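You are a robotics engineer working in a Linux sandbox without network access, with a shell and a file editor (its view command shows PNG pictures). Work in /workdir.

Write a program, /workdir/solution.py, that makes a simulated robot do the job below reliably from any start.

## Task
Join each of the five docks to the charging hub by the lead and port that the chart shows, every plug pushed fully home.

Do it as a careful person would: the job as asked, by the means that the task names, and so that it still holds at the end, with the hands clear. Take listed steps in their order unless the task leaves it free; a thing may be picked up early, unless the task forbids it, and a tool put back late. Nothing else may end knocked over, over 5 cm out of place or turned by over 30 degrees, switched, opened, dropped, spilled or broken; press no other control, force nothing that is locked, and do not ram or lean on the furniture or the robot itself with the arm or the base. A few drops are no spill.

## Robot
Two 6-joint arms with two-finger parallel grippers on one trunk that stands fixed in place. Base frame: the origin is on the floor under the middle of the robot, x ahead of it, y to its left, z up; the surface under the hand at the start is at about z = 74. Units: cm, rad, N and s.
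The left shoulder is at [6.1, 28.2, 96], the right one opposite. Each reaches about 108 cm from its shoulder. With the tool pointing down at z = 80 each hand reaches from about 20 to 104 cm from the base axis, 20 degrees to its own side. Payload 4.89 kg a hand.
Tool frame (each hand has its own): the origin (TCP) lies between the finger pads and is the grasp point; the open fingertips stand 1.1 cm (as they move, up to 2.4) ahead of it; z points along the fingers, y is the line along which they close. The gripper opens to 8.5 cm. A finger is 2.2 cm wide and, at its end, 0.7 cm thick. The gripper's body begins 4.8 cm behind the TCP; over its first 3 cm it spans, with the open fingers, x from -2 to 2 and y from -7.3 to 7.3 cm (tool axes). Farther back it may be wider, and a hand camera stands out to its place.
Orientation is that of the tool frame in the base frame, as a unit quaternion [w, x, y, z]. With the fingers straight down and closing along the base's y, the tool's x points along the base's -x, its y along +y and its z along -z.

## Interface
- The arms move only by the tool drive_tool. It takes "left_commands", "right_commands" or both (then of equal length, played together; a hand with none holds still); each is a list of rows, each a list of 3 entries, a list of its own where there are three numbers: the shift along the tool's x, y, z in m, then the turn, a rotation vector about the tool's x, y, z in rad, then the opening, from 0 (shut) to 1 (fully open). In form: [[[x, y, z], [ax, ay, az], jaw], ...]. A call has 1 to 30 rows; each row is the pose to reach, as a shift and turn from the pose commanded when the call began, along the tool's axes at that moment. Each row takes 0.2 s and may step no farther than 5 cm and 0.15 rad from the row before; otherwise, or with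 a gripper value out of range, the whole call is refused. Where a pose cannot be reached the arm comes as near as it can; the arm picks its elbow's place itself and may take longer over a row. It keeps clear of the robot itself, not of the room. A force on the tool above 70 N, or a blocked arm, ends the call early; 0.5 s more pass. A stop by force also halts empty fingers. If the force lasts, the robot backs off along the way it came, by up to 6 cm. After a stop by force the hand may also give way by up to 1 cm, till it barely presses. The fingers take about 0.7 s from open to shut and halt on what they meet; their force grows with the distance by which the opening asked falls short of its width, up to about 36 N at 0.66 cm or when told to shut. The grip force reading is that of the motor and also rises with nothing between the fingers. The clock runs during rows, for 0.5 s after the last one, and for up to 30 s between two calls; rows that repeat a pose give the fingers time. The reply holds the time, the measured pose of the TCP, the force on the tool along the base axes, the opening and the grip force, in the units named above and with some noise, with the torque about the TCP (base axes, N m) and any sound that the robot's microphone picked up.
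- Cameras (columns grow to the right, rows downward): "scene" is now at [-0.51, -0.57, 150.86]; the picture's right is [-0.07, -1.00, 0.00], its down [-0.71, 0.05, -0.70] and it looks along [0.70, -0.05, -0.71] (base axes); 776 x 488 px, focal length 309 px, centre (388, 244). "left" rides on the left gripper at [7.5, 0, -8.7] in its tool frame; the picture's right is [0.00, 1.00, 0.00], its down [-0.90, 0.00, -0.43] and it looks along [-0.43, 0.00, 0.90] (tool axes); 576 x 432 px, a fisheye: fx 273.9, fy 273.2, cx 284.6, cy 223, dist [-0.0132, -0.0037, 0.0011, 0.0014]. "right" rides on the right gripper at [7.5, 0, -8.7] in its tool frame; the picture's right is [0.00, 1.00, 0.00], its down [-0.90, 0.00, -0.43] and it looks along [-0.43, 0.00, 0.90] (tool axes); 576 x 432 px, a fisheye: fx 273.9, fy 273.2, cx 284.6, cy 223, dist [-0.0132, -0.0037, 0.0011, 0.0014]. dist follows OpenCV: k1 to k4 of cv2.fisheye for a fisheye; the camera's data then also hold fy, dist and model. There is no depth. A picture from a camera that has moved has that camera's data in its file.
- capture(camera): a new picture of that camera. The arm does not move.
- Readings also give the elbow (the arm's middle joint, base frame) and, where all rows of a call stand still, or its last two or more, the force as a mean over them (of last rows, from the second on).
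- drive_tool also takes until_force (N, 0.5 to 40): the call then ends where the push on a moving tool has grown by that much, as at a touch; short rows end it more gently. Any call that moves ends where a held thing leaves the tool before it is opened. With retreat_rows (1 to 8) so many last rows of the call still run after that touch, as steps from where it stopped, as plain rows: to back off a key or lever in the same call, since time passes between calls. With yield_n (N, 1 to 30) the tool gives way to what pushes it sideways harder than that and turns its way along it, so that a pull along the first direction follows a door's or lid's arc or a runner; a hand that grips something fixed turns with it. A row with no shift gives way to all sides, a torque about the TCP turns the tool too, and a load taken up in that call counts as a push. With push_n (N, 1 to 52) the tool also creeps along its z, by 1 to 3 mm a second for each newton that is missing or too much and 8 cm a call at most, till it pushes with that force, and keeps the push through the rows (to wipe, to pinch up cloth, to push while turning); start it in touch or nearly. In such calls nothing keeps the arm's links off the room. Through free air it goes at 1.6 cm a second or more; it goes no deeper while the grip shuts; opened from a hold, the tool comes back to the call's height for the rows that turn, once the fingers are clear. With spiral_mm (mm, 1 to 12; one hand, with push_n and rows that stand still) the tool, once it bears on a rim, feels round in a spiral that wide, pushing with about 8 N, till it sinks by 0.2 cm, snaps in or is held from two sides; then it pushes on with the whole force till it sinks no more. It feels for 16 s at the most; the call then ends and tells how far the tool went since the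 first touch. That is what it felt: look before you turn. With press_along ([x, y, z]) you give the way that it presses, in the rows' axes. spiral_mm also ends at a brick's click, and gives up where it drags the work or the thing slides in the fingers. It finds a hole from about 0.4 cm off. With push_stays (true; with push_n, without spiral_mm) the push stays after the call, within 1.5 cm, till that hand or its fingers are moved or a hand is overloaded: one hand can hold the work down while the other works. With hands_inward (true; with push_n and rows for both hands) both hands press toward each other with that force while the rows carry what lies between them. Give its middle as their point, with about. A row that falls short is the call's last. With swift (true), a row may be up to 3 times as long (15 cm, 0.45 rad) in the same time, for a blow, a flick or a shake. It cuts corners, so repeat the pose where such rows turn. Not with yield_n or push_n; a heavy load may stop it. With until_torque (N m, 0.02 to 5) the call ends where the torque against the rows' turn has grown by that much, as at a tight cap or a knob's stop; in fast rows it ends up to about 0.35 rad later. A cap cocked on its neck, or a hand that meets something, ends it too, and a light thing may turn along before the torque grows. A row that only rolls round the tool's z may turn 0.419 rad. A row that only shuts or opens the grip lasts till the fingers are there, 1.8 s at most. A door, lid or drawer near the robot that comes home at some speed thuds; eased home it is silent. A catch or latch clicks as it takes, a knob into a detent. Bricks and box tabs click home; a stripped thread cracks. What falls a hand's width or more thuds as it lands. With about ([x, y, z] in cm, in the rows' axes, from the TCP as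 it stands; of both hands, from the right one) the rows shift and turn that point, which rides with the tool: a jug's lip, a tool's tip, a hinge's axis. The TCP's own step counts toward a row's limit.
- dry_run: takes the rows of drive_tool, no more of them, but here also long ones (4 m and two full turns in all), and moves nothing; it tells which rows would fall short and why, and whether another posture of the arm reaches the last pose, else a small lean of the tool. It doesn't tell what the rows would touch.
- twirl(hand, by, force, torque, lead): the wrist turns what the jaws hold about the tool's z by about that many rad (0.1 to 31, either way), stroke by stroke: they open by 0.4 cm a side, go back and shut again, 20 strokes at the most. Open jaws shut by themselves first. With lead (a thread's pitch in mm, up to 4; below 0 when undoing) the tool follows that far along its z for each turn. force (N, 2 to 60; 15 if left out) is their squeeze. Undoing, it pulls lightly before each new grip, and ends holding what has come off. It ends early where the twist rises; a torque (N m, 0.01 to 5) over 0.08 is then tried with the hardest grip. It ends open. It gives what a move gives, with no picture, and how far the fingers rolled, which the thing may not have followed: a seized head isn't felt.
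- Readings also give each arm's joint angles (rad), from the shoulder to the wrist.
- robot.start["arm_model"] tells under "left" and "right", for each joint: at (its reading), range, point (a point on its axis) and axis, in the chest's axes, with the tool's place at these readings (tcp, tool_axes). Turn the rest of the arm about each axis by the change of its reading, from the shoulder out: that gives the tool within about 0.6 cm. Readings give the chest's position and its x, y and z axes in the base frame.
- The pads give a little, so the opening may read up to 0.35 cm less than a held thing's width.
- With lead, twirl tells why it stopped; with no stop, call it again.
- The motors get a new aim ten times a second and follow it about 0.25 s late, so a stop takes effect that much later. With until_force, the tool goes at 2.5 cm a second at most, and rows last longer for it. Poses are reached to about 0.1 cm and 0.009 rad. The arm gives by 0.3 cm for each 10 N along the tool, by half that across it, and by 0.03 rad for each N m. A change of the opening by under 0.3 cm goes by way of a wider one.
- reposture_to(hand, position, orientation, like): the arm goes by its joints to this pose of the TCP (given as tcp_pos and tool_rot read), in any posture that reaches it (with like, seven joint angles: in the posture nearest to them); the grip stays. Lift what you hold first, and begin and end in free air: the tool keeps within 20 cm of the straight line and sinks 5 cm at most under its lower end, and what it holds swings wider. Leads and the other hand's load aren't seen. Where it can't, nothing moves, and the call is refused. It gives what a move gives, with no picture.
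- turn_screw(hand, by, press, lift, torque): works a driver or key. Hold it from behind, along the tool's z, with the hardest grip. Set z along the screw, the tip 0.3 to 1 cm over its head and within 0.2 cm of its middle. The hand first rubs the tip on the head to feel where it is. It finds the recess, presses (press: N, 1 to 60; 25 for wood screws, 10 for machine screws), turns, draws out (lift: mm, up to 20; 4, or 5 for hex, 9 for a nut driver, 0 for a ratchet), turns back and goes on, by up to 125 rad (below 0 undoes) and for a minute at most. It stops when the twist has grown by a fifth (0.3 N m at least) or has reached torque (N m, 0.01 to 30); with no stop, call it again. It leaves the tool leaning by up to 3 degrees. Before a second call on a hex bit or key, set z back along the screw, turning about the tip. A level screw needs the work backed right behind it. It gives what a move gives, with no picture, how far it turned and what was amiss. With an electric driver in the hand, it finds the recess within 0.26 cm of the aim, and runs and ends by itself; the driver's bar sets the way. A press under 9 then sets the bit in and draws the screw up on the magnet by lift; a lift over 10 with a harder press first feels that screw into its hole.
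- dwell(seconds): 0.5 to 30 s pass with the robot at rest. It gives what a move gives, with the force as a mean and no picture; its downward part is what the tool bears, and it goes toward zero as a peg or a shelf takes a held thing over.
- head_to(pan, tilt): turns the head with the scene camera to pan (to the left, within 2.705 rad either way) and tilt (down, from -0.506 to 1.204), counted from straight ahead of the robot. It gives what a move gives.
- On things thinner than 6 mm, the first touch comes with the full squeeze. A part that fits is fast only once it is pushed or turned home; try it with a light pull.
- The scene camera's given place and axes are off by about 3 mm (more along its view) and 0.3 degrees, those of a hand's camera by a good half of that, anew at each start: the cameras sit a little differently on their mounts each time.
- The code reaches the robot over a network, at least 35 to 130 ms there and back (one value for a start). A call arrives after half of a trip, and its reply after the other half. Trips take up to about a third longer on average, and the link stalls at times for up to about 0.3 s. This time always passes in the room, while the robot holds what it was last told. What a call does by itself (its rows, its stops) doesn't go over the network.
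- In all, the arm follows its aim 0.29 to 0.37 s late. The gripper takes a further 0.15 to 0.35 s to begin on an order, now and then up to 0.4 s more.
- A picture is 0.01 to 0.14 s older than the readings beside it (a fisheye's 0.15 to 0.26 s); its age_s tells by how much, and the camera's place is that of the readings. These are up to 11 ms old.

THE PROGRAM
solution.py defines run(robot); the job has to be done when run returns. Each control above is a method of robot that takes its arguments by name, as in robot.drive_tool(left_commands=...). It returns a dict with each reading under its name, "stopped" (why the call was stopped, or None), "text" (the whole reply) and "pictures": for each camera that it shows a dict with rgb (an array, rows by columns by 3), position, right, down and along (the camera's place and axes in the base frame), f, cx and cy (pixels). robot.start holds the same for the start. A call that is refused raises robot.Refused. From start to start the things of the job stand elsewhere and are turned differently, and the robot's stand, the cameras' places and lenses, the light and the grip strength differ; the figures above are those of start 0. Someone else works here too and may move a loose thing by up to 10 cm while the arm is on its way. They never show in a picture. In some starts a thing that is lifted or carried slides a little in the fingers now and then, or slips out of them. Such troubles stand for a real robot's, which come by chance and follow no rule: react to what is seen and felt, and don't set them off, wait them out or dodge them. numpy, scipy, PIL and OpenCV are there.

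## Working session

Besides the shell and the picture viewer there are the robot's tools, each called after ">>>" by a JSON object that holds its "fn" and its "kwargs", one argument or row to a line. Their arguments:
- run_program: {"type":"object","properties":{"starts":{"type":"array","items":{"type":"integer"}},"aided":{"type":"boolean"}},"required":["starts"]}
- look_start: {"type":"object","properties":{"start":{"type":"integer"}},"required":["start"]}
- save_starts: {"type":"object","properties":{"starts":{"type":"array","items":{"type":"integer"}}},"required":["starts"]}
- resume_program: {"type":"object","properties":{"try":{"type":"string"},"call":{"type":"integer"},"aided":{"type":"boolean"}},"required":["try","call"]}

Start 0 reads:
t: 0.0
left_tcp_pos: [54.09, 28.94, 111.39]
left_tool_rot: [0.0, 0.0, 1.0, 0.0]
left_force: [0.1, 0.6, -0.4]
left_wrist_torque: [0.01, 0.01, 0.0]
left_gripper_width: 8.5
left_finger_force: 0.2
left_joint angles: [-0.007, -0.026, 0.0, 1.67, 1.644, 1.571, -0.007]
left_elbow: [4.9, 41.49, 138.51]
right_tcp_pos: [52.19, -20.45, 110.15]
right_tool_rot: [0.0, 0.0, 1.0, 0.0]
right_force: [0.6, -0.2, -0.1]
right_wrist_torque: [-0.01, -0.01, 0.01]
right_gripper_width: 8.51
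right_finger_force: 0.0
right_joint angles: [0.171, 0.005, 0.0, 1.672, 1.677, 1.571, 0.171]
right_elbow: [6.24, -41.44, 138.54]
chest position: [0.0, -0.0, 96.0]
chest axes: [[1.0, 0.0, 0.0], [0.0, 1.0, 0.0], [0.0, 0.0, 1.0]]
head pan, tilt: [-0.07, 0.791]
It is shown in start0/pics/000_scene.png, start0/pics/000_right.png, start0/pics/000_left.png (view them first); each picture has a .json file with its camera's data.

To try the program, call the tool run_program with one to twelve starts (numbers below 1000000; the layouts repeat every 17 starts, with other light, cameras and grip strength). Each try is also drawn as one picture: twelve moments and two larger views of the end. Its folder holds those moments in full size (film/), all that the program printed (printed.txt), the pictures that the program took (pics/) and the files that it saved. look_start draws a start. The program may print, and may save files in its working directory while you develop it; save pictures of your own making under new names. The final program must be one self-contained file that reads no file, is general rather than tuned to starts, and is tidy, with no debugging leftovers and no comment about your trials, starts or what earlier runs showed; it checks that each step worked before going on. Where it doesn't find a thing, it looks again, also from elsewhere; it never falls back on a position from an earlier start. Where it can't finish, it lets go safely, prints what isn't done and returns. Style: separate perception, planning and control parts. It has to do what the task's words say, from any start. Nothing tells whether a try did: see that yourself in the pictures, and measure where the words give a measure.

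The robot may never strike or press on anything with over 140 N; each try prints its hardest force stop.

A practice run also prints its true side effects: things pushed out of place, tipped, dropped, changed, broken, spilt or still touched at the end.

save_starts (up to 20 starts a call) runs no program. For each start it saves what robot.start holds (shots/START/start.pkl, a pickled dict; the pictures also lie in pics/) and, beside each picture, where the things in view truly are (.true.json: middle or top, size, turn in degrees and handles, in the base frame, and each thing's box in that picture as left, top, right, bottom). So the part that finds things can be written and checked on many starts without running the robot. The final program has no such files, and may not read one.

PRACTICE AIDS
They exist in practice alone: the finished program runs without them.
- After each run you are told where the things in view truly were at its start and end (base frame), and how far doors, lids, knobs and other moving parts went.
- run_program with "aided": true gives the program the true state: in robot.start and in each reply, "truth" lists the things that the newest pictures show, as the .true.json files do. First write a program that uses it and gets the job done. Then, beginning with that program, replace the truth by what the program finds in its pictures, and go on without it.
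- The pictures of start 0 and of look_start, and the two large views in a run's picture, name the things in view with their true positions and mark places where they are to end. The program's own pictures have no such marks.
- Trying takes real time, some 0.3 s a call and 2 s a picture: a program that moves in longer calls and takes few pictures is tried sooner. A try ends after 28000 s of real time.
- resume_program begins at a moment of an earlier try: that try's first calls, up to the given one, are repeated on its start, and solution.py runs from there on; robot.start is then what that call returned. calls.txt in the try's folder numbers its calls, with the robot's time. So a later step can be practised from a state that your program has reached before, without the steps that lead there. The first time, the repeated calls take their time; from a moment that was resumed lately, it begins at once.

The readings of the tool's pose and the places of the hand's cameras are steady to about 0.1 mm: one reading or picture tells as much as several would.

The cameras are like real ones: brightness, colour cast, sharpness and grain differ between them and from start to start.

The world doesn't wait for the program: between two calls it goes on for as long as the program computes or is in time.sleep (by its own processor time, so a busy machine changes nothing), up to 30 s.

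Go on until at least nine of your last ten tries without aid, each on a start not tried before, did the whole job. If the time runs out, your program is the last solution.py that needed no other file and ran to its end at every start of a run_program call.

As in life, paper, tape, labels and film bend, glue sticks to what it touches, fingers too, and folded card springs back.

```bash
cd /workdir; ls -laR . | head -50; cat start0/pics/*.json; nproc; free -g; python3 -c "import numpy, scipy, cv2, PIL; print(numpy.__version__, scipy.__version__, cv2.__version__, PIL.__version__)"; python3 --version
```

```text
.:
total 16
drwxr-xr-x  4 agent agent 4096 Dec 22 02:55 .
drwxr-xr-x 22 root  root  4096 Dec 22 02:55 ..
drwxr-xr-x  2 agent agent 4096 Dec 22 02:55 pics
drwxr-xr-x  3 agent agent 4096 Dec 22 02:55 start0

./pics:
total 8
drwxr-xr-x 2 agent agent 4096 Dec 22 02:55 .
drwxr-xr-x 4 agent agent 4096 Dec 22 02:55 ..

./start0:
total 12
drwxr-xr-x 3 agent agent 4096 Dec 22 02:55 .
drwxr-xr-x 4 agent agent 4096 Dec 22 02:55 ..
drwxr-xr-x 2 agent agent 4096 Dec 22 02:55 pics

./start0/pics:
total 1020
drwxr-xr-x 2 agent agent   4096 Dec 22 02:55 .
drwxr-xr-x 3 agent agent   4096 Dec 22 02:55 ..
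-rw-r--r-- 1 agent agent    268 Jan  1  1970 000_left.json
-rw-r--r-- 1 agent agent 294879 Jan  1  1970 000_left.png
-rw-r--r-- 1 agent agent    268 Jan  1  1970 000_right.json
-rw-r--r-- 1 agent agent 282510 Jan  1  1970 000_right.png
-rw-r--r-- 1 agent agent    197 Jan  1  1970 000_scene.json
-rw-r--r-- 1 agent agent 444962 Jan  1  1970 000_scene.png
{"position": [46.57, 28.91, 120.13], "right": [0.0002, 1.0, 0.0003], "down": [0.903, -0.0003, 0.4296], "along": [0.4296, 0.0002, -0.903], "f": 273.9, "cx": 284.6, "cy": 223.0, "fy": 273.2, "dist": [-0.0132, -0.0037, 0.0011, 0.0014], "model": "fisheye", "age_s": 0.188}{"position": [44.7, -20.44, 118.87], "right": [0.0001, 1.0, 0.0003], "down": [0.903, -0.0002, 0.4298], "along": [0.4298, 0.0003, -0.903], "f": 273.9, "cx": 284.6, "cy": 223.0, "fy": 273.2, "dist": [-0.0132, -0.0037, 0.0011, 0.0014], "model": "fisheye", "age_s": 0.208}{"position": [-0.51, -0.57, 150.86], "right": [-0.0705, -0.9975, 0.0], "down": [-0.7096, 0.0501, -0.7028], "along": [0.7011, -0.0495, -0.7114], "f": 309.3, "cx": 388.0, "cy": 244.0, "age_s": 0.139}2
               total        used        free      shared  buff/cache   available
Mem:               3           0           3           0           0           3
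Swap:              0           0           0
2.3.5 1.16.1 4.12.0 12.3.0
Python 3.13.15
```

View /workdir/start0/pics/000_scene.png

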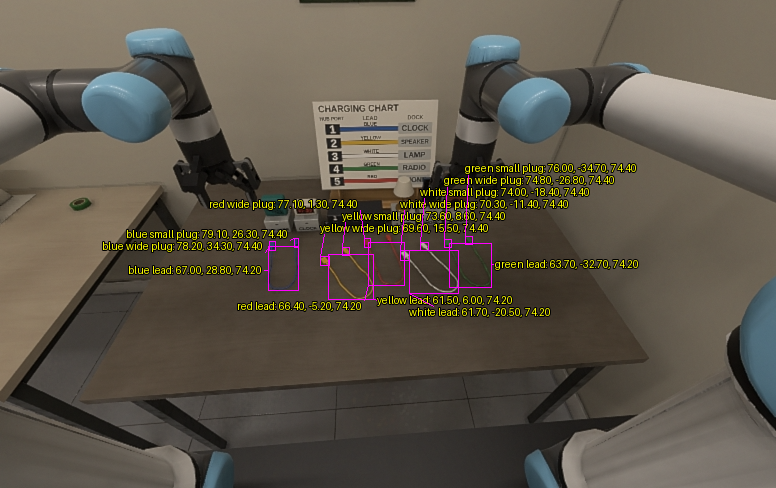

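View /workdir/start0/pics/000_right.png

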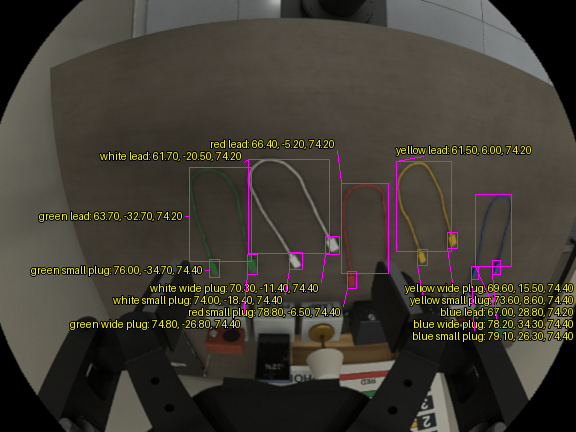

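View /workdir/start0/pics/000_left.png

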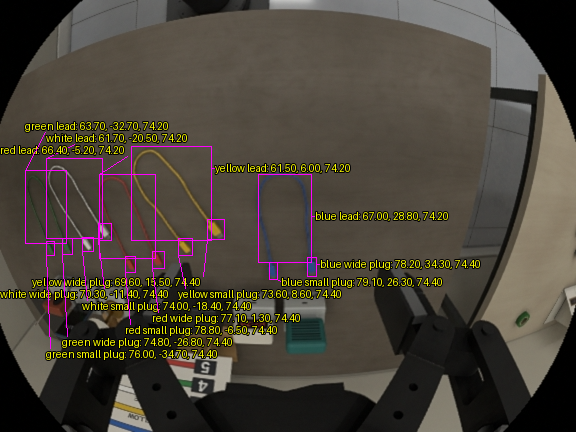

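>>> {"fn": "save_starts", "kwargs": {
  "starts": [0,1,2,3,4,5,6,7,8,9,10,11,12,13,14,15,16]
}}

```text
shots/0: start.pkl, pics/000_scene.true.json, pics/000_right.true.json, pics/000_left.true.json
shots/1: start.pkl, pics/000_scene.true.json, pics/000_right.true.json, pics/000_left.true.json
shots/2: start.pkl, pics/000_scene.true.json, pics/000_right.true.json, pics/000_left.true.json
shots/3: start.pkl, pics/000_scene.true.json, pics/000_right.true.json, pics/000_left.true.json
shots/4: start.pkl, pics/000_scene.true.json, pics/000_right.true.json, pics/000_left.true.json
shots/5: start.pkl, pics/000_scene.true.json, pics/000_right.true.json, pics/000_left.true.json
shots/6: start.pkl, pics/000_scene.true.json, pics/000_right.true.json, pics/000_left.true.json
shots/7: start.pkl, pics/000_scene.true.json, pics/000_right.true.json, pics/000_left.true.json
shots/8: start.pkl, pics/000_scene.true.json, pics/000_right.true.json, pics/000_left.true.json
shots/9: start.pkl, pics/000_scene.true.json, pics/000_right.true.json, pics/000_left.true.json
shots/10: start.pkl, pics/000_scene.true.json, pics/000_right.true.json, pics/000_left.true.json
shots/11: start.pkl, pics/000_scene.true.json, pics/000_right.true.json, pics/000_left.true.json
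shots/12: start.pkl, pics/000_scene.true.json, pics/000_right.true.json, pics/000_left.true.json
shots/13: start.pkl, pics/000_scene.true.json, pics/000_right.true.json, pics/000_left.true.json
shots/14: start.pkl, pics/000_scene.true.json, pics/000_right.true.json, pics/000_left.true.json
shots/15: start.pkl, pics/000_scene.true.json, pics/000_right.true.json, pics/000_left.true.json
shots/16: start.pkl, pics/000_scene.true.json, pics/000_right.true.json, pics/000_left.true.json
```

>>> {"fn": "look_start", "kwargs": {
  "start": 1
}}

```text
t: 0.0
left_tcp_pos: [55.41, 8.34, 104.92]
left_tool_rot: [0.0, 0.0, 1.0, 0.0]
left_force: [-0.4, 0.1, -0.8]
left_wrist_torque: [0.01, -0.04, 0.0]
left_gripper_width: 8.51
left_finger_force: 0.1
left_joint angles: [0.372, 0.236, 0.0, 1.546, 1.782, 1.571, 0.372]
left_elbow: [14.92, 37.59, 137.32]
right_tcp_pos: [51.85, -35.42, 103.08]
right_tool_rot: [0.0, 0.0, 1.0, 0.0]
right_force: [0.3, -0.6, 0.9]
right_wrist_torque: [-0.01, -0.01, 0.0]
right_gripper_width: 8.53
right_finger_force: 0.1
right_joint angles: [-0.152, -0.077, 0.0, 1.934, 1.857, 1.571, -0.152]
right_elbow: [2.73, -41.03, 138.35]
chest position: [0.0, -0.0, 96.02]
chest axes: [[1.0, 0.0, 0.0], [0.0, 1.0, 0.0], [0.0, 0.0, 1.0]]
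head pan, tilt: [-0.169, 0.874]
pictures: runs/002_start1/pics/000_scene.png, runs/002_start1/pics/000_right.png, runs/002_start1/pics/000_left.png
```

```bash
cd /workdir; ls -R shots/0; cat shots/0/pics/000_scene.true.json; echo; python3 -c "
import pickle
d=pickle.load(open('shots/0/start.pkl','rb'))
for k,v in d.items():
    if k=='pictures':
        for c,p in v.items():
            print(c,{a:(b if a!='rgb' else b.shape) for a,b in p.items()})
    else: print(k,':',v)
"
```

```text
shots/0:
pics
start.pkl

shots/0/pics:
000_left.json
000_left.png
000_left.true.json
000_right.json
000_right.png
000_right.true.json
000_scene.json
000_scene.png
000_scene.true.json
{"time_s": 0.0, "things": [{"name": "yellow lead", "centre": [61.5, 6.0, 74.2], "corners": [[53.9, 4.6, 74.2], [57.2, 0.1, 74.2], [71.9, 7.6, 74.4], [67.8, 14.4, 74.4]], "top_z": 74.5, "box": [328, 254, 373, 299]}, {"name": "yellow wide plug", "centre": [69.6, 15.5, 74.4], "size": [1.7, 0.9, 4.4], "yaw": -59.0, "tilt": 90, "foot_top_z": [74.0, 74.9], "box": [320, 256, 329, 265]}, {"name": "yellow small plug", "centre": [73.6, 8.6, 74.4], "size": [1.4, 0.8, 4.2], "yaw": -59.0, "tilt": 90, "foot_top_z": [74.0, 74.8], "box": [342, 247, 349, 255]}, {"name": "blue lead", "centre": [67.0, 28.8, 74.2], "corners": [[59.7, 30.8, 74.2], [60.3, 25.4, 74.2], [77.1, 26.1, 74.4], [76.1, 34.0, 74.4]], "top_z": 74.5, "box": [268, 246, 298, 290]}, {"name": "blue wide plug", "centre": [78.2, 34.3, 74.4], "size": [1.7, 0.9, 4.4], "yaw": -82.0, "tilt": 90, "foot_top_z": [74.0, 74.9], "box": [269, 241, 275, 250]}, {"name": "blue small plug", "centre": [79.1, 26.3, 74.4], "size": [1.4, 0.8, 4.2], "yaw": -82.0, "tilt": 90, "foot_top_z": [74.0, 74.8], "box": [294, 238, 298, 247]}, {"name": "white lead", "centre": [61.7, -20.5, 74.2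], "corners": [[54.6, -21.3, 74.2], [56.7, -26.3, 74.2], [72.2, -19.4, 74.4], [68.4, -12.4, 74.4]], "top_z": 74.5, "box": [409, 250, 458, 293]}, {"name": "white wide plug", "centre": [70.3, -11.4, 74.4], "size": [1.7, 0.9, 4.4], "yaw": -62.0, "tilt": 90, "foot_top_z": [74.0, 74.9], "box": [400, 250, 409, 260]}, {"name": "white small plug", "centre": [74.0, -18.4, 74.4], "size": [1.4, 0.8, 4.2], "yaw": -62.0, "tilt": 90, "foot_top_z": [74.0, 74.8], "box": [420, 242, 428, 250]}, {"name": "red lead", "centre": [66.4, -5.2, 74.2], "corners": [[59.0, -3.8, 74.2], [60.1, -9.4, 74.2], [76.9, -6.9, 74.4], [75.1, 0.8, 74.4]], "top_z": 74.5, "box": [368, 242, 404, 285]}, {"name": "red wide plug", "centre": [77.1, 1.3, 74.4], "size": [1.7, 0.9, 4.4], "yaw": -77.0, "tilt": 90, "foot_top_z": [74.0, 74.9], "box": [364, 238, 370, 247]}, {"name": "red small plug", "centre": [78.8, -6.5, 74.4], "size": [1.4, 0.8, 4.2], "yaw": -77.0, "tilt": 90, "foot_top_z": [74.0, 74.8]}, {"name": "green lead", "centre": [63.7, -32.7, 74.2], "corners": [[56.7, -31.1, 74.2], [57.1, -36.5, 74.2], [74.0, -35.0, 74.4], [72.7, -27.1, 74.4]], "top_z": 74.5, "box": [449, 243, 491, 287]}, {"name": "green wide plug", "centre": [74.8, -26.8, 74.4], "size": [1.7, 0.9, 4.4], "yaw": -80.0, "tilt": 90, "foot_top_z": [74.0, 74.9], "box": [444, 239, 451, 247]}, {"name": "green small plug", "centre": [76.0, -34.7, 74.4], "size": [1.4, 0.8, 4.2], "yaw": -80.0, "tilt": 90, "foot_top_z": [74.0, 74.8], "box": [465, 236, 472, 244]}]}
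stopped : None
text : t: 0.0
left_tcp_pos: [54.09, 28.94, 111.39]
left_tool_rot: [0.0, 0.0, 1.0, 0.0]
left_force: [0.1, 0.6, -0.4]
left_wrist_torque: [0.01, 0.01, 0.0]
left_gripper_width: 8.5
left_finger_force: 0.2
left_joint angles: [-0.007, -0.026, 0.0, 1.67, 1.644, 1.571, -0.007]
left_elbow: [4.9, 41.49, 138.51]
right_tcp_pos: [52.19, -20.45, 110.15]
right_tool_rot: [0.0, 0.0, 1.0, 0.0]
right_force: [0.6, -0.2, -0.1]
right_wrist_torque: [-0.01, -0.01, 0.01]
right_gripper_width: 8.51
right_finger_force: 0.0
right_joint angles: [0.171, 0.005, 0.0, 1.672, 1.677, 1.571, 0.171]
right_elbow: [6.24, -41.44, 138.54]
chest position: [0.0, -0.0, 96.0]
chest axes: [[1.0, 0.0, 0.0], [0.0, 1.0, 0.0], [0.0, 0.0, 1.0]]
head pan, tilt: [-0.07, 0.791]
t : 0.0
left_tcp_pos : [54.09, 28.94, 111.39]
left_tool_rot : [0.0, 0.0, 1.0, 0.0]
left_force : [0.1, 0.6, -0.4]
left_wrist_torque : [0.01, 0.01, 0.0]
left_gripper_width : 8.5
left_finger_force : 0.2
left_joint angles : [-0.007, -0.026, 0.0, 1.67, 1.644, 1.571, -0.007]
left_elbow : [4.9, 41.49, 138.51]
right_tcp_pos : [52.19, -20.45, 110.15]
right_tool_rot : [0.0, 0.0, 1.0, 0.0]
right_force : [0.6, -0.2, -0.1]
right_wrist_torque : [-0.01, -0.01, 0.01]
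right_gripper_width : 8.51
right_finger_force : 0.0
right_joint angles : [0.171, 0.005, 0.0, 1.672, 1.677, 1.571, 0.171]
right_elbow : [6.24, -41.44, 138.54]
chest position : [0.0, -0.0, 96.0]
chest axes : [[1.0, 0.0, 0.0], [0.0, 1.0, 0.0], [0.0, 0.0, 1.0]]
head pan, tilt : [-0.07, 0.791]
scene {'position': array([ -0.51,  -0.57, 150.86]), 'right': array([-0.0705, -0.9975,  0.    ]), 'down': array([-0.7096,  0.0501, -0.7028]), 'along': array([ 0.7011, -0.0495, -0.7114]), 'f': 309.3, 'cx': 388.0, 'cy': 244.0, 'age_s': 0.139, 'rgb': (488, 776, 3)}
right {'position': array([ 44.7 , -20.44, 118.87]), 'right': array([1.e-04, 1.e+00, 3.e-04]), 'down': array([ 9.030e-01, -2.000e-04,  4.298e-01]), 'along': array([ 4.298e-01,  3.000e-04, -9.030e-01]), 'f': 273.9, 'cx': 284.6, 'cy': 223.0, 'fy': 273.2, 'dist': array([-0.0132, -0.0037,  0.0011,  0.0014]), 'model': 'fisheye', 'age_s': 0.208, 'rgb': (432, 576, 3)}
left {'position': array([ 46.57,  28.91, 120.13]), 'right': array([2.e-04, 1.e+00, 3.e-04]), 'down': array([ 9.030e-01, -3.000e-04,  4.296e-01]), 'along': array([ 4.296e-01,  2.000e-04, -9.030e-01]), 'f': 273.9, 'cx': 284.6, 'cy': 223.0, 'fy': 273.2, 'dist': array([-0.0132, -0.0037,  0.0011,  0.0014]), 'model': 'fisheye', 'age_s': 0.188, 'rgb': (432, 576, 3)}
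arm_model : {'left': {'at': [-0.00681, -0.02583, 0.0, 1.67028, 1.64445, 1.5708, -0.00681], 'range': [[-2.96706, 2.96706], [-1.65806, 1.95477], [0.0, 0.0], [0.03491, 2.86234], [-1.15192, 4.76475], [-2.96706, 2.96706], [-3.05433, 3.05433]], 'point': [[6.0, 42.0, 0.0], [6.09, 28.2, 0.0], [6.09, 28.2, 0.0], [4.91, 41.29, 42.49], [44.0, 41.56, 39.6], [44.09, 28.86, 39.6], [54.08, 28.93, 29.6]], 'axis': [[0.0, 0.0, -1.0], [-0.0068, 1.0, 0.0], [0.0, 0.0, 0.0], [-0.0068, 1.0, 0.0], [0.0068, -1.0, 0.0], [1.0, 0.0068, 0.0], [0.0, 0.0, 1.0]], 'slides': [False, False, False, False, False, False, False], 'tcp': [54.08, 28.93, 15.39], 'tool_axes': [[-1.0, 0.0, 0.0], [0.0, 1.0, 0.0], [0.0, 0.0, -1.0]]}, 'right': {'at': [0.17052, 0.00471, 0.0, 1.67185, 1.67674, 1.5708, 0.17052], 'range': [[-2.96706, 2.96706], [-1.65806, 1.95477], [0.0, 0.0], [0.03491, 2.86234], [-1.15192, 4.76475], [-2.96706, 2.96706], [-3.05433, 3.05433]], 'point': [[6.0, -42.0, 0.0], [3.66, -28.4, 0.0], [3.66, -28.4, 0.0], [6.08, -41.28, 42.5], [44.49, -34.66, 38.36], [42.34, -22.14, 38.36], [52.19, -20.44, 28.36]], 'axis': [[0.0, 0.0, 1.0], [-0.1698, 0.9855, 0.0], [0.0, 0.0, 0.0], [-0.1698, 0.9855, 0.0], [0.1698, -0.9855, 0.0], [-0.9855, -0.1698, -0.0001], [0.0001, 0.0001, -1.0]], 'slides': [False, False, False, False, False, False, False], 'tcp': [52.19, -20.44, 14.16], 'tool_axes': [[-1.0, 0.0, -0.0001], [0.0, 1.0, 0.0001], [0.0001, 0.0001, -1.0]]}}
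```

View /workdir/shots/0/pics/000_scene.png

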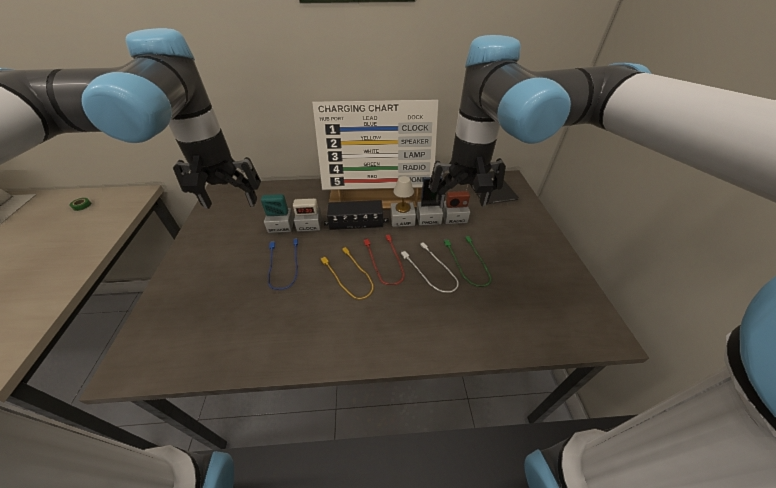

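```bash
cd /workdir; mkdir -p v; cat > mont.py <<'E'
import cv2, numpy as np, json, pickle
for grp,name in ((range(0,6),'a'),(range(6,12),'b'),(range(12,17),'c')):
    tiles=[]
    for s in grp:
        d=pickle.load(open(f'shots/{s}/start.pkl','rb'))
        p=d['pictures']['scene']; im=p['rgb'][:,:,::-1]
        P=np.array([85,0,80.])-p['position']
        u=p['cx']+p['f']*P@p['right']/(P@p['along']); v=p['cy']+p['f']*P@p['down']/(P@p['along'])
        u=int(u);v=int(v)
        imp=cv2.copyMakeBorder(im,200,200,200,200,cv2.BORDER_CONSTANT)
        c=imp[v+200-130:v+200+100,u+200-150:u+200+150]
        c=cv2.resize(c,None,fx=2.2,fy=2.2,interpolation=cv2.INTER_CUBIC)
        cv2.putText(c,str(s),(5,25),0,1,(0,255,255),2)
        tiles.append(c)
    while len(tiles)<6: tiles.append(tiles[0]*0)
    cv2.imwrite(f'v/m{name}.png',np.vstack([np.hstack(tiles[:3]),np.hstack(tiles[3:])]))
E
python3 mont.py
```

```text
(no output)
```

View /workdir/v/ma.png

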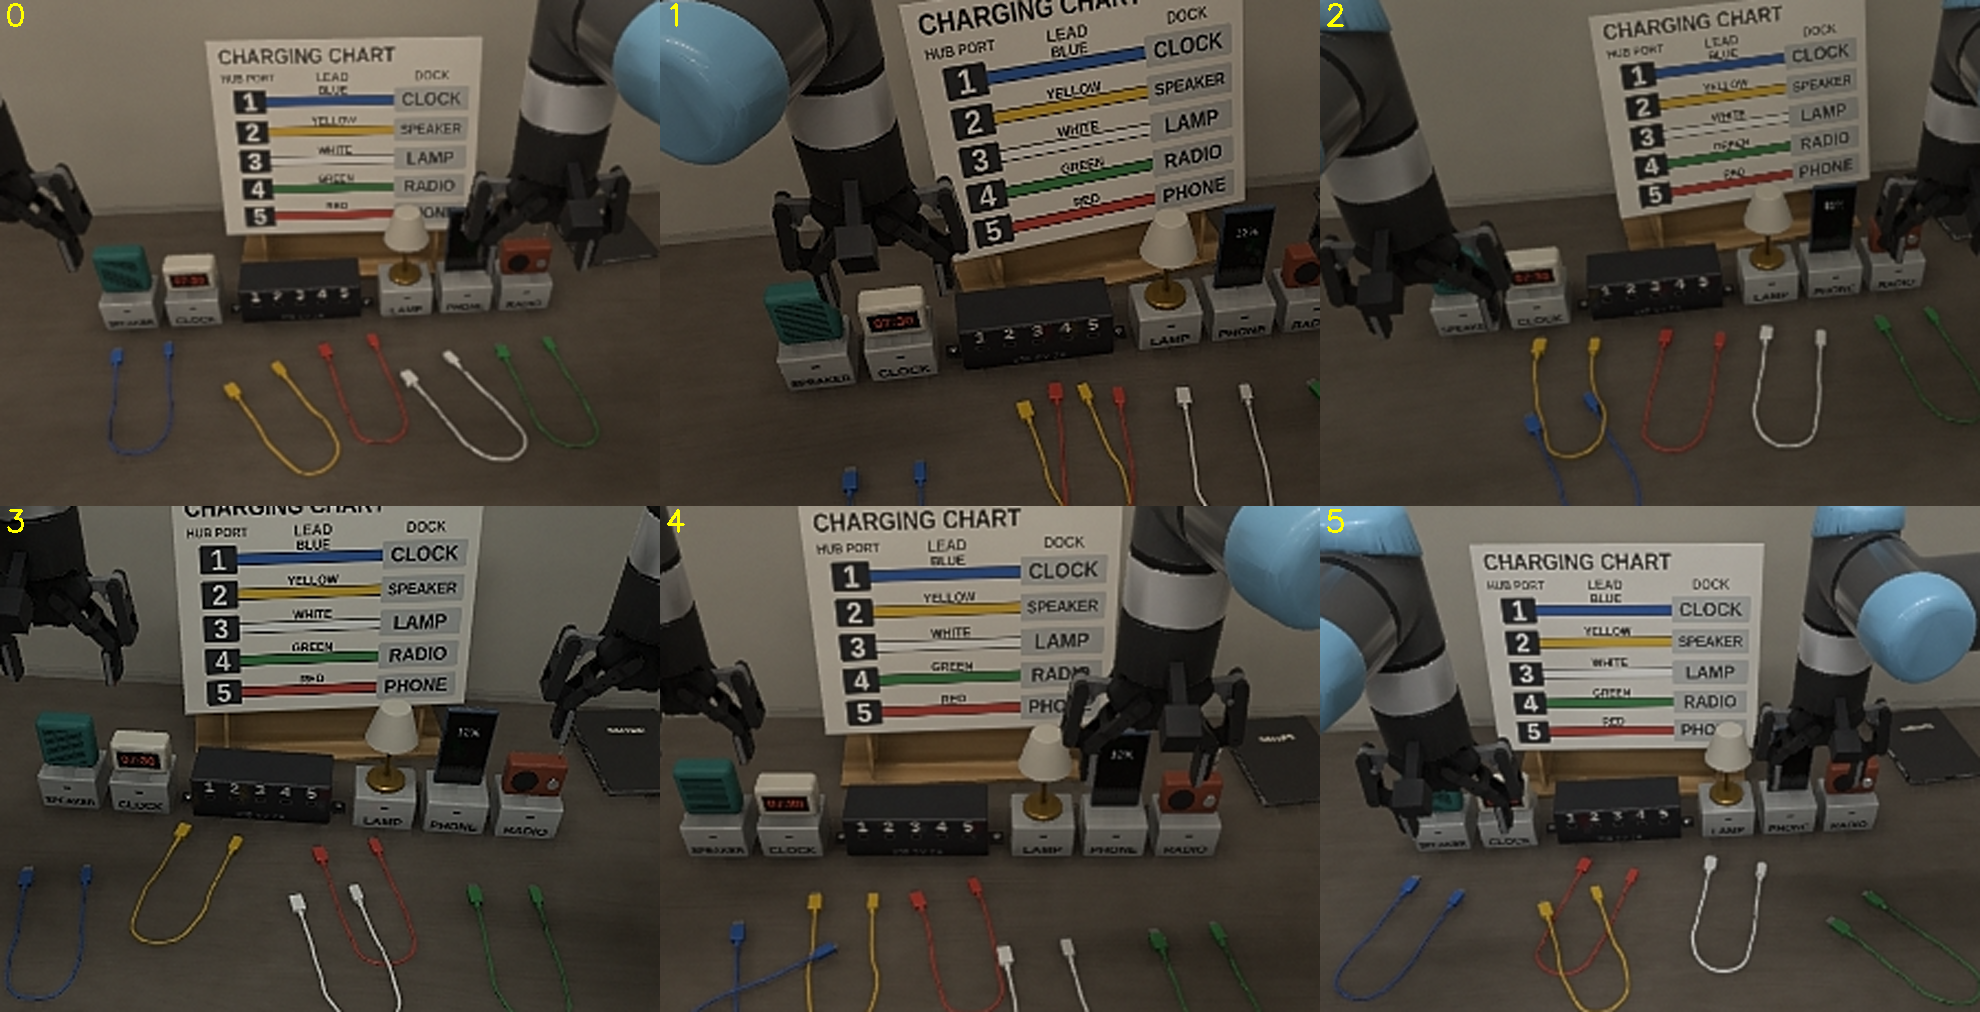

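View /workdir/v/mb.png

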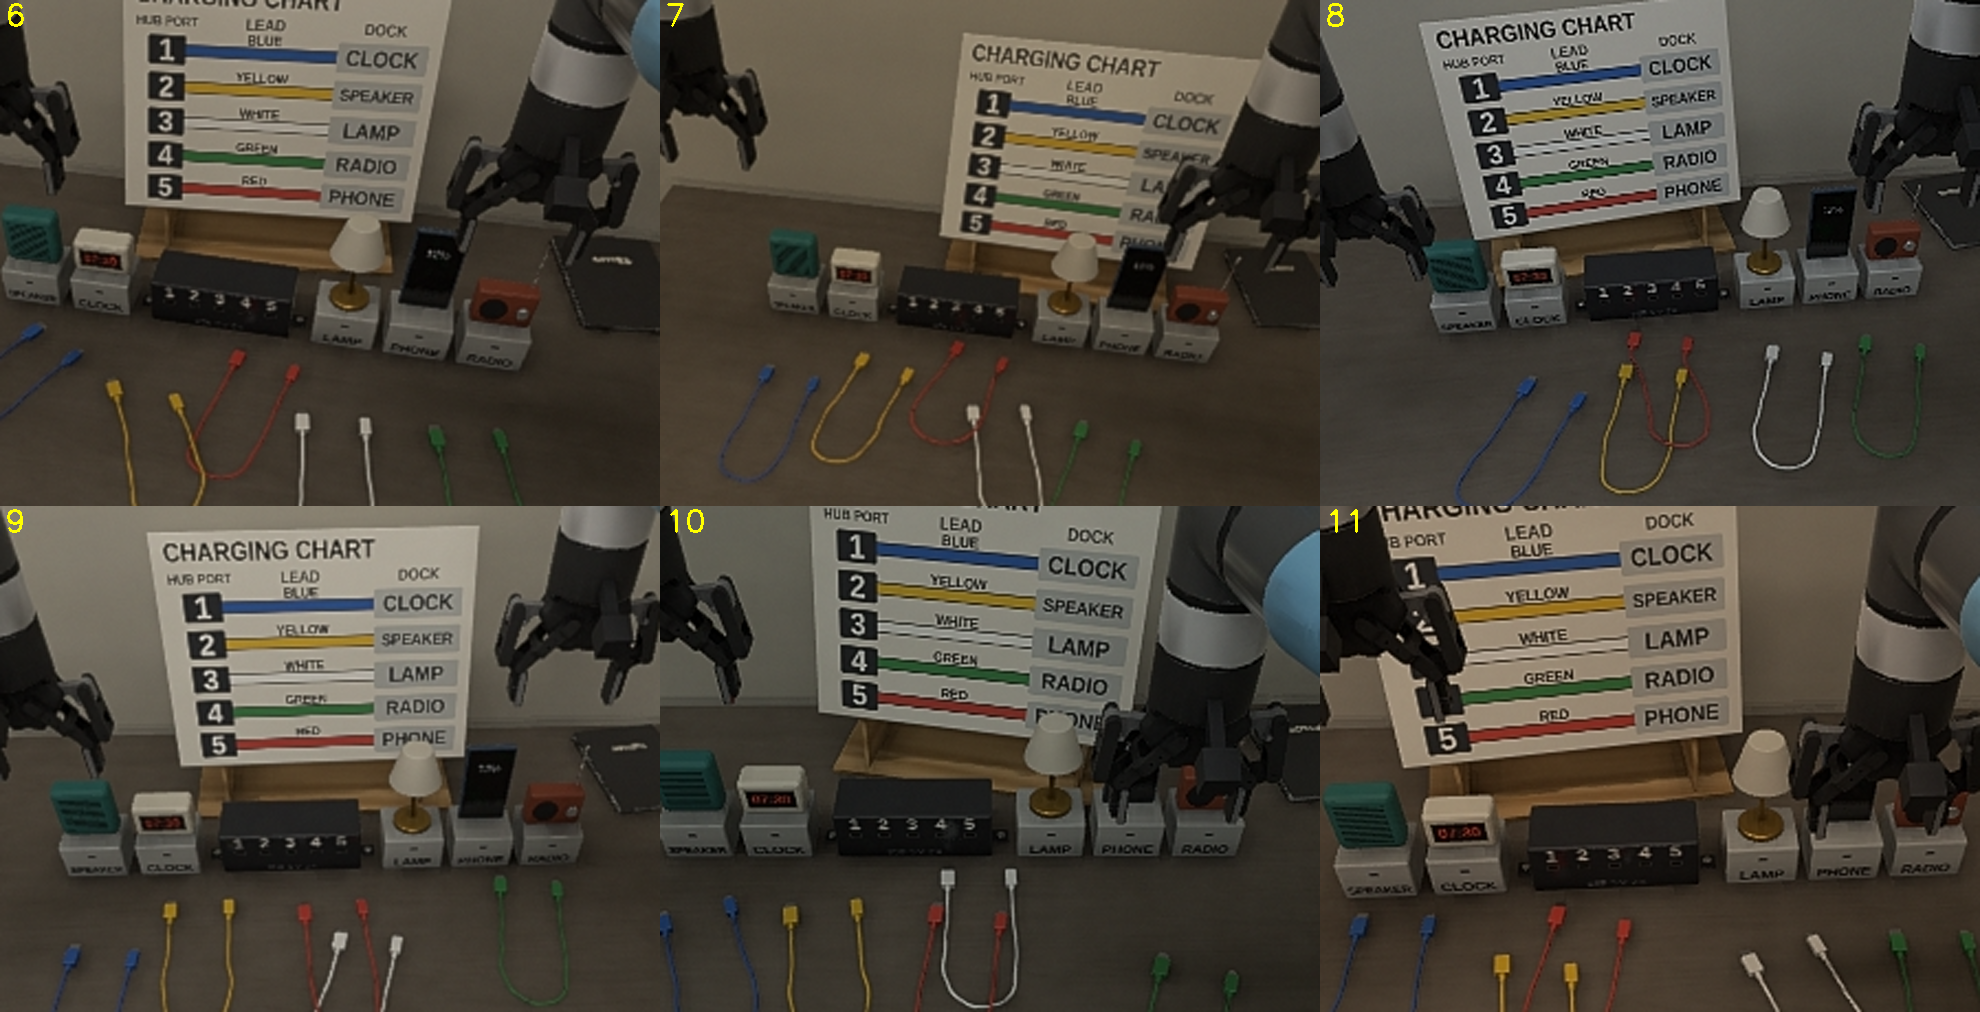

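View /workdir/v/mc.png

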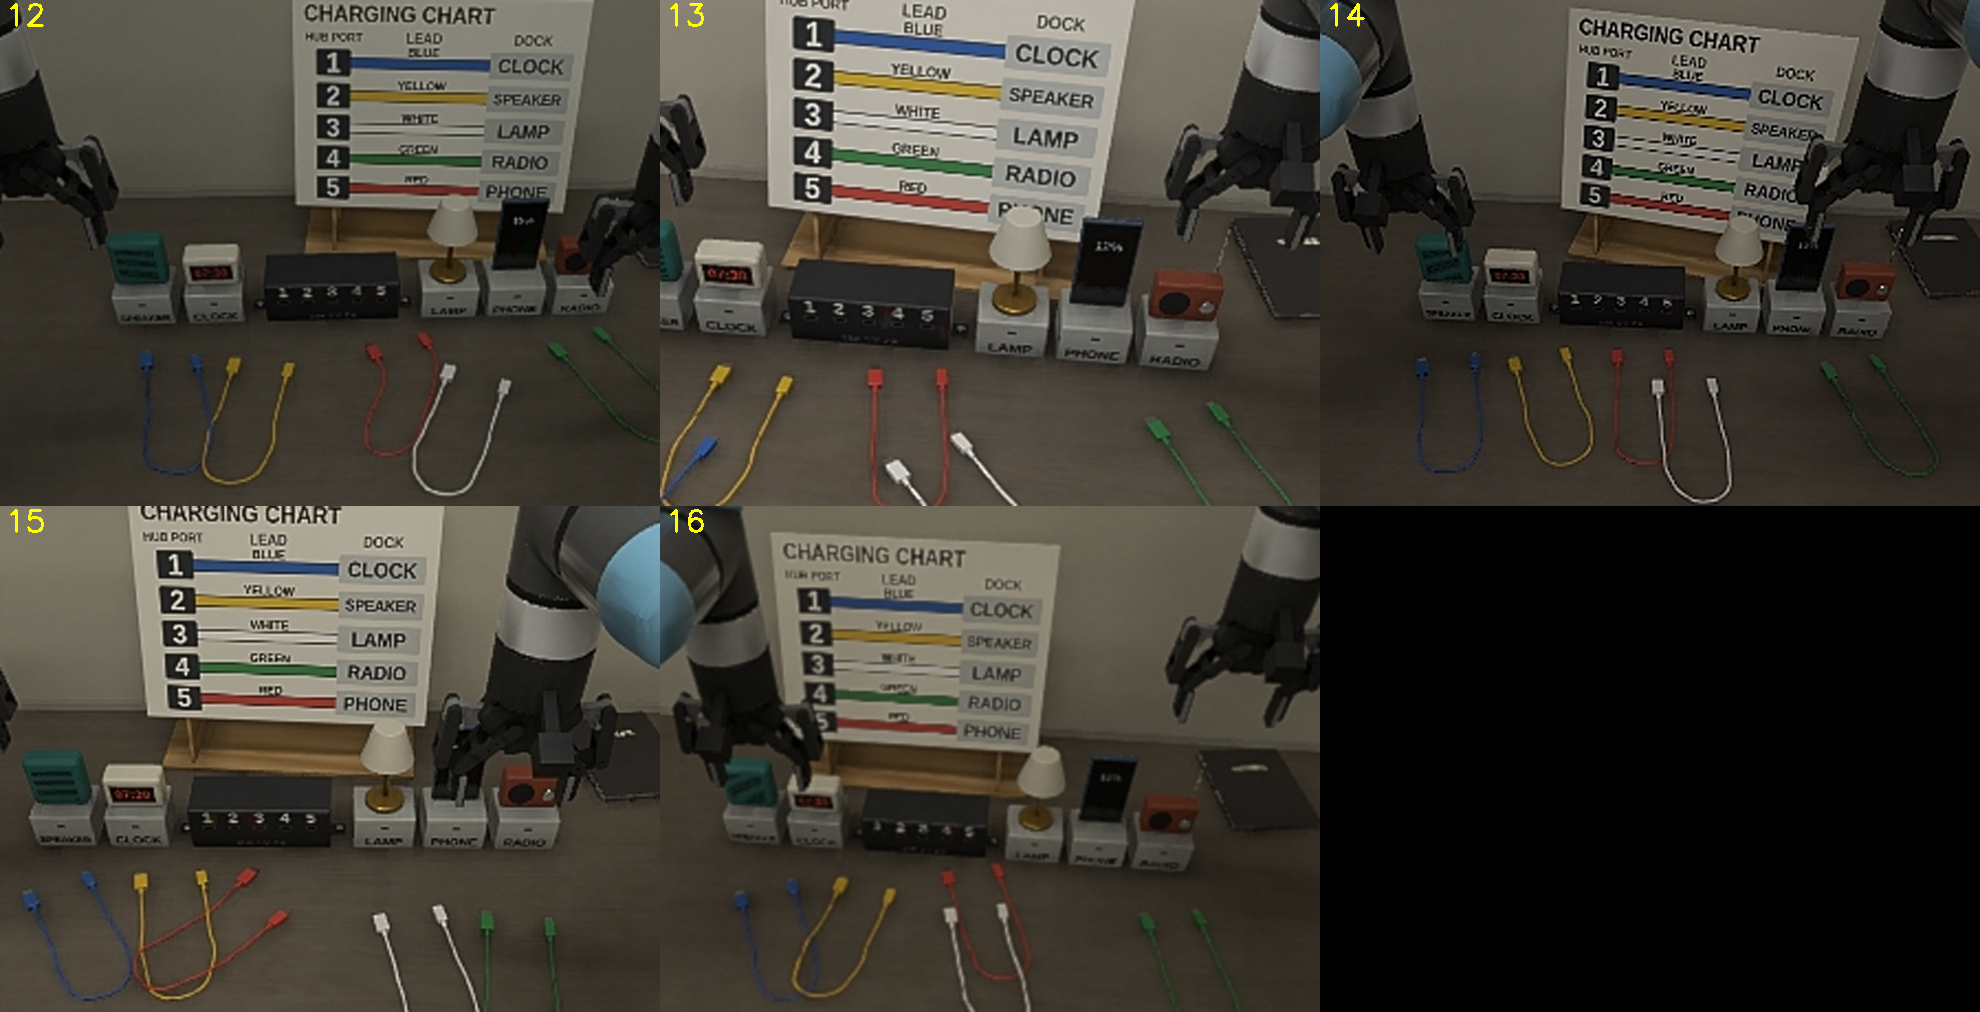

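```bash
cd /workdir; python3 - <<'E'
import json,pickle,numpy as np
for s in range(17):
    th={}
    for c in ('scene','left','right'):
        for t in json.load(open(f'shots/{s}/pics/000_{c}.true.json'))['things']: th[t['name']]=t
    d=pickle.load(open(f'shots/{s}/start.pkl','rb'))
    print(s,d['left_tcp_pos'],d['right_tcp_pos'],d['head pan, tilt'],d['pictures']['scene']['f'],d['pictures']['left']['f'],d['pictures']['right']['f'], d['pictures']['scene']['position'], [n for n in th if 'plug' not in n and 'lead' not in n])
    for col in ('blue','yellow','red','white','green'):
        print('    ',col,[ (th[k]['centre'],th[k].get('yaw'),th[k].get('tilt')) if k in th else None for k in (col+' wide plug',col+' small plug')])
E
```

```text
0 [54.09, 28.94, 111.39] [52.19, -20.45, 110.15] [-0.07, 0.791] 309.3 273.9 273.9 [ -0.51  -0.57 150.86] []
     blue [([78.2, 34.3, 74.4], -82.0, 90), ([79.1, 26.3, 74.4], -82.0, 90)]
     yellow [([69.6, 15.5, 74.4], -59.0, 90), ([73.6, 8.6, 74.4], -59.0, 90)]
     red [([77.1, 1.3, 74.4], -77.0, 90), ([78.8, -6.5, 74.4], -77.0, 90)]
     white [([70.3, -11.4, 74.4], -62.0, 90), ([74.0, -18.4, 74.4], -62.0, 90)]
     green [([74.8, -26.8, 74.4], -80.0, 90), ([76.0, -34.7, 74.4], -80.0, 90)]
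1 [55.41, 8.34, 104.92] [51.85, -35.42, 103.08] [-0.169, 0.874] 365.2 273.9 273.9 [ -1.02  -1.29 150.2 ] []
     blue [([58.9, 19.0, 74.4], -89.0, 90), ([58.8, 11.0, 74.4], -89.0, 90)]
     yellow [([66.5, -2.2, 74.4], -80.0, 90), ([68.2, -10.0, 74.4], -81.0, 90)]
     red [([69.0, -6.3, 74.4], -91.0, 90), ([66.9, -14.2, 74.4], -93.0, 90)]
     white [([65.6, -22.3, 74.4], -95.0, 90), ([64.8, -30.2, 74.4], -95.0, 90)]
     green [([63.6, -39.7, 74.4], -71.0, 90), ([66.1, -47.3, 74.4], -71.0, 90)]
2 [52.64, 19.25, 105.75] [61.34, -31.58, 101.21] [-0.154, 0.707] 340.2 273.9 273.9 [ -0.23  -1.31 151.57] []
     blue [([65.9, 17.4, 74.4], -69.0, 90), ([68.6, 9.9, 74.4], -69.0, 90)]
     yellow [([80.4, 17.5, 74.4], -97.0, 90), ([79.3, 9.6, 74.4], -97.0, 90)]
     red [([79.6, -0.8, 74.4], -104.0, 90), ([77.5, -8.6, 74.4], -104.0, 90)]
     white [([77.9, -15.6, 74.4], -105.0, 90), ([75.8, -23.3, 74.4], -105.0, 90)]
     green [([77.2, -33.1, 74.4], -83.0, 90), ([78.0, -41.1, 74.4], -83.0, 90)]
3 [62.57, 26.05, 111.41] [60.0, -24.15, 109.64] [0.105, 0.798] 358.7 273.9 273.9 [ -0.57   0.84 150.8 ] []
     blue [([69.9, 40.1, 74.4], -80.0, 90), ([71.1, 32.2, 74.4], -80.0, 90)]
     yellow [([81.2, 20.7, 74.4], -103.0, 90), ([79.3, 13.0, 74.4], -103.0, 90)]
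     red [([78.3, 1.0, 74.4], -72.0, 90), ([80.7, -6.6, 74.4], -72.0, 90)]
     white [([69.0, 3.5, 74.4], -71.0, 90), ([71.4, -4.1, 74.4], -71.0, 90)]
     green [([72.7, -19.6, 74.4], -84.0, 90), ([73.4, -27.6, 74.4], -84.0, 90)]
4 [64.28, 29.1, 103.57] [54.37, -13.44, 108.43] [0.007, 0.843] 356.2 273.9 273.9 [-7.5000e-01  6.0000e-02  1.5044e+02] []
     blue [([65.4, 32.3, 74.5], 100.0, 90), ([62.3, 20.8, 74.5], 38.0, 88)]
     yellow [([70.8, 23.1, 74.4], -84.0, 90), ([70.9, 15.4, 74.4], -87.0, 90)]
     red [([71.2, 9.5, 74.4], -70.0, 90), ([73.8, 1.9, 74.4], -70.0, 90)]
     white [([61.6, -2.0, 74.4], -81.0, 90), ([62.8, -9.9, 74.4], -81.0, 90)]
     green [([64.0, -21.5, 74.4], -79.0, 90), ([65.3, -29.3, 74.4], -79.0, 90)]
5 [52.61, 19.37, 103.7] [60.59, -19.46, 101.25] [-0.079, 0.84] 309.8 273.9 273.9 [ -0.76  -0.61 150.47] []
     blue [([72.3, 36.9, 74.4], -113.0, 90), ([69.1, 29.5, 74.4], -113.0, 90)]
     yellow [([65.8, 16.0, 74.5], -74.0, 89), ([68.4, 8.5, 74.5], -75.0, 88)]
     red [([74.7, 10.7, 74.4], -111.0, 90), ([71.7, 3.2, 74.4], -111.0, 90)]
     white [([73.7, -9.1, 74.4], -104.0, 90), ([71.6, -16.8, 74.4], -104.0, 90)]
     green [([59.5, -26.6, 74.4], -52.0, 90), ([64.3, -33.0, 74.4], -52.0, 90)]
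6 [59.92, 32.84, 109.07] [62.3, -15.44, 106.78] [0.208, 0.869] 351.8 273.9 273.9 [ -1.05   1.59 150.24] []
     blue [([73.5, 40.8, 74.4], -118.0, 90), ([69.7, 33.8, 74.4], -118.0, 90)]
     yellow [([65.1, 26.4, 74.4], -63.0, 90), ([64.5, 17.7, 74.5], -60.0, 88)]
     red [([74.2, 11.3, 74.4], -101.0, 90), ([72.9, 3.5, 74.4], -102.0, 90)]
     white [([64.5, 1.2, 74.4], -83.0, 90), ([65.4, -6.8, 74.4], -83.0, 90)]
     green [([65.4, -15.8, 74.4], -79.0, 90), ([66.8, -23.6, 74.4], -79.0, 90)]
7 [64.41, 34.61, 111.37] [58.43, -22.17, 109.48] [0.182, 0.909] 291.1 273.9 273.9 [ -1.22   1.36 149.93] []
     blue [([64.5, 33.4, 74.4], -96.0, 90), ([63.6, 25.5, 74.4], -96.0, 90)]
     yellow [([70.3, 18.8, 74.4], -104.0, 90), ([68.2, 11.1, 74.4], -104.0, 90)]
     red [([75.8, 3.9, 74.4], -107.0, 90), ([73.3, -3.7, 74.4], -107.0, 90)]
     white [([62.2, -0.1, 74.4], -79.0, 90), ([63.7, -8.0, 74.4], -79.0, 90)]
     green [([61.8, -16.3, 74.4], -104.0, 90), ([59.7, -24.0, 74.4], -104.0, 90)]
8 [66.18, 29.14, 100.85] [57.55, -26.76, 111.22] [-0.131, 0.808] 334.5 273.9 273.9 [ -0.65  -1.05 150.72] []
     blue [([72.1, 18.6, 74.4], -116.0, 90), ([68.5, 11.4, 74.4], -116.0, 90)]
     yellow [([73.3, 4.7, 74.4], -103.0, 90), ([71.4, -3.1, 74.4], -103.0, 90)]
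     red [([79.8, 3.3, 74.4], -104.0, 90), ([77.7, -4.4, 74.4], -104.0, 90)]
     white [([74.5, -16.6, 74.4], -107.0, 90), ([72.0, -24.2, 74.4], -107.0, 90)]
     green [([74.7, -30.6, 74.4], -109.0, 90), ([72.0, -38.2, 74.4], -109.0, 90)]
9 [60.29, 27.49, 104.48] [63.58, -24.34, 109.67] [-0.038, 0.888] 331.2 273.9 273.9 [ -0.98  -0.29 150.09] []
     blue [([59.7, 33.7, 74.4], -95.0, 90), ([59.0, 25.8, 74.4], -95.0, 90)]
     yellow [([67.4, 21.7, 74.4], -87.0, 90), ([67.7, 13.7, 74.4], -87.0, 90)]
     red [([66.4, 3.2, 74.4], -85.0, 90), ([67.0, -4.8, 74.4], -85.0, 90)]
     white [([61.2, -1.5, 74.4], -103.0, 90), ([60.1, -9.0, 74.4], -103.0, 90)]
     green [([70.6, -24.8, 74.4], -98.0, 90), ([69.4, -32.7, 74.4], -98.0, 90)]
10 [63.58, 27.19, 109.65] [53.94, -15.29, 104.5] [-0.002, 0.853] 383.5 273.9 273.9 [-8.0000e-01 -1.0000e-02  1.5037e+02] []
     blue [([68.0, 39.6, 74.4], -68.0, 90), ([70.8, 32.1, 74.4], -68.0, 90)]
     yellow [([69.3, 24.5, 74.4], -80.0, 90), ([70.5, 16.6, 74.4], -80.0, 90)]
     red [([69.4, 6.9, 74.4], -96.0, 90), ([68.1, -1.0, 74.4], -96.0, 90)]
     white [([75.6, 5.6, 74.4], -89.0, 90), ([75.7, -2.4, 74.4], -89.0, 90)]
     green [([61.2, -19.4, 74.4], -107.0, 90), ([58.7, -27.0, 74.4], -107.0, 90)]
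11 [59.6, 20.97, 110.54] [53.12, -17.97, 102.72] [-0.058, 0.867] 402.7 273.9 273.9 [ -0.89  -0.45 150.24] []
     blue [([70.0, 34.8, 74.4], -92.0, 90), ([69.5, 26.8, 74.4], -92.0, 90)]
     yellow [([63.3, 17.7, 74.4], -86.0, 90), ([61.5, 10.0, 74.4], -87.0, 90)]
     red [([70.5, 12.0, 74.4], -101.0, 90), ([67.8, 4.2, 74.4], -98.0, 90)]
     white [([61.8, -10.1, 74.4], -72.0, 90), ([64.2, -17.7, 74.4], -72.0, 90)]
     green [([64.0, -27.0, 74.4], -92.0, 90), ([63.6, -34.9, 74.4], -92.0, 90)]
12 [57.15, 26.05, 110.2] [55.61, -30.56, 104.56] [-0.033, 0.796] 344.6 273.9 273.9 [ -0.53  -0.27 150.82] []
     blue [([76.9, 26.8, 74.4], -80.0, 90), ([76.1, 19.6, 74.4], -73.0, 90)]
     yellow [([75.5, 14.2, 74.4], -99.0, 90), ([74.1, 6.5, 74.4], -101.0, 90)]
     red [([77.3, -5.8, 74.4], -72.0, 90), ([79.7, -13.4, 74.4], -72.0, 90)]
     white [([73.0, -16.0, 74.4], -113.0, 90), ([69.8, -23.4, 74.4], -113.0, 90)]
     green [([76.8, -32.4, 74.4], -66.0, 90), ([79.9, -39.8, 74.4], -66.0, 90)]
13 [68.36, 34.97, 102.9] [67.91, -20.97, 103.12] [0.112, 0.838] 403.0 273.9 273.9 [ -0.77   0.87 150.49] ['charging chart']
     blue [([64.7, 40.4, 74.4], -105.0, 90), ([60.8, 30.9, 74.5], -110.0, 88)]
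     yellow [([72.3, 32.1, 74.4], -101.0, 90), ([71.3, 24.1, 74.4], -99.0, 90)]
     red [([73.9, 13.4, 74.4], -83.0, 90), ([74.8, 5.5, 74.4], -83.0, 90)]
     white [([59.9, 9.0, 74.5], -52.0, 88), ([64.7, 2.3, 74.4], -53.0, 90)]
     green [([69.2, -19.8, 74.4], -64.0, 90), ([72.6, -27.1, 74.4], -64.0, 90)]
14 [62.82, 28.05, 102.05] [57.43, -20.05, 109.92] [0.061, 0.841] 310.7 273.9 273.9 [ -0.75   0.48 150.47] []
     blue [([68.6, 34.7, 74.4], -76.0, 90), ([70.4, 26.8, 74.4], -76.0, 90)]
     yellow [([70.3, 20.6, 74.4], -71.0, 90), ([72.8, 13.0, 74.4], -71.0, 90)]
     red [([73.0, 5.2, 74.4], -85.0, 90), ([73.5, -2.8, 74.4], -85.0, 90)]
     white [([67.1, -1.3, 74.4], -86.0, 90), ([67.8, -9.4, 74.4], -82.0, 90)]
     green [([71.8, -27.2, 74.4], -73.0, 90), ([74.0, -34.8, 74.4], -73.0, 90)]
15 [68.21, 40.64, 100.8] [53.69, -16.07, 106.08] [0.019, 0.84] 349.7 273.9 273.9 [-7.3000e-01  1.5000e-01  1.5048e+02] []
     blue [([68.9, 40.3, 74.4], -59.0, 90), ([72.8, 33.3, 74.4], -59.0, 90)]
     yellow [([72.6, 26.1, 74.4], -80.0, 90), ([73.3, 17.8, 74.5], -77.0, 88)]
     red [([73.7, 11.6, 74.4], -123.0, 90), ([66.0, 7.0, 74.4], -130.0, 90)]
     white [([65.5, -6.6, 74.4], -78.0, 90), ([67.0, -14.5, 74.4], -78.0, 90)]
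     green [([65.6, -20.4, 74.4], -97.0, 90), ([64.6, -28.4, 74.4], -97.0, 90)]
16 [55.19, 25.38, 104.11] [62.76, -24.05, 110.48] [0.091, 0.881] 298.4 273.9 273.9 [ -0.98   0.69 150.15] []
     blue [([62.0, 36.5, 74.4], -64.0, 90), ([65.5, 29.3, 74.4], -65.0, 90)]
     yellow [([66.7, 22.1, 74.4], -100.0, 90), ([65.0, 14.3, 74.4], -99.0, 90)]
     red [([69.8, 5.6, 74.4], -73.0, 90), ([72.0, -2.1, 74.4], -73.0, 90)]
     white [([62.1, 4.6, 74.4], -79.0, 90), ([63.6, -3.2, 74.4], -79.0, 90)]
     green [([63.5, -24.5, 74.4], -79.0, 90), ([64.9, -32.4, 74.4], -79.0, 90)]
```

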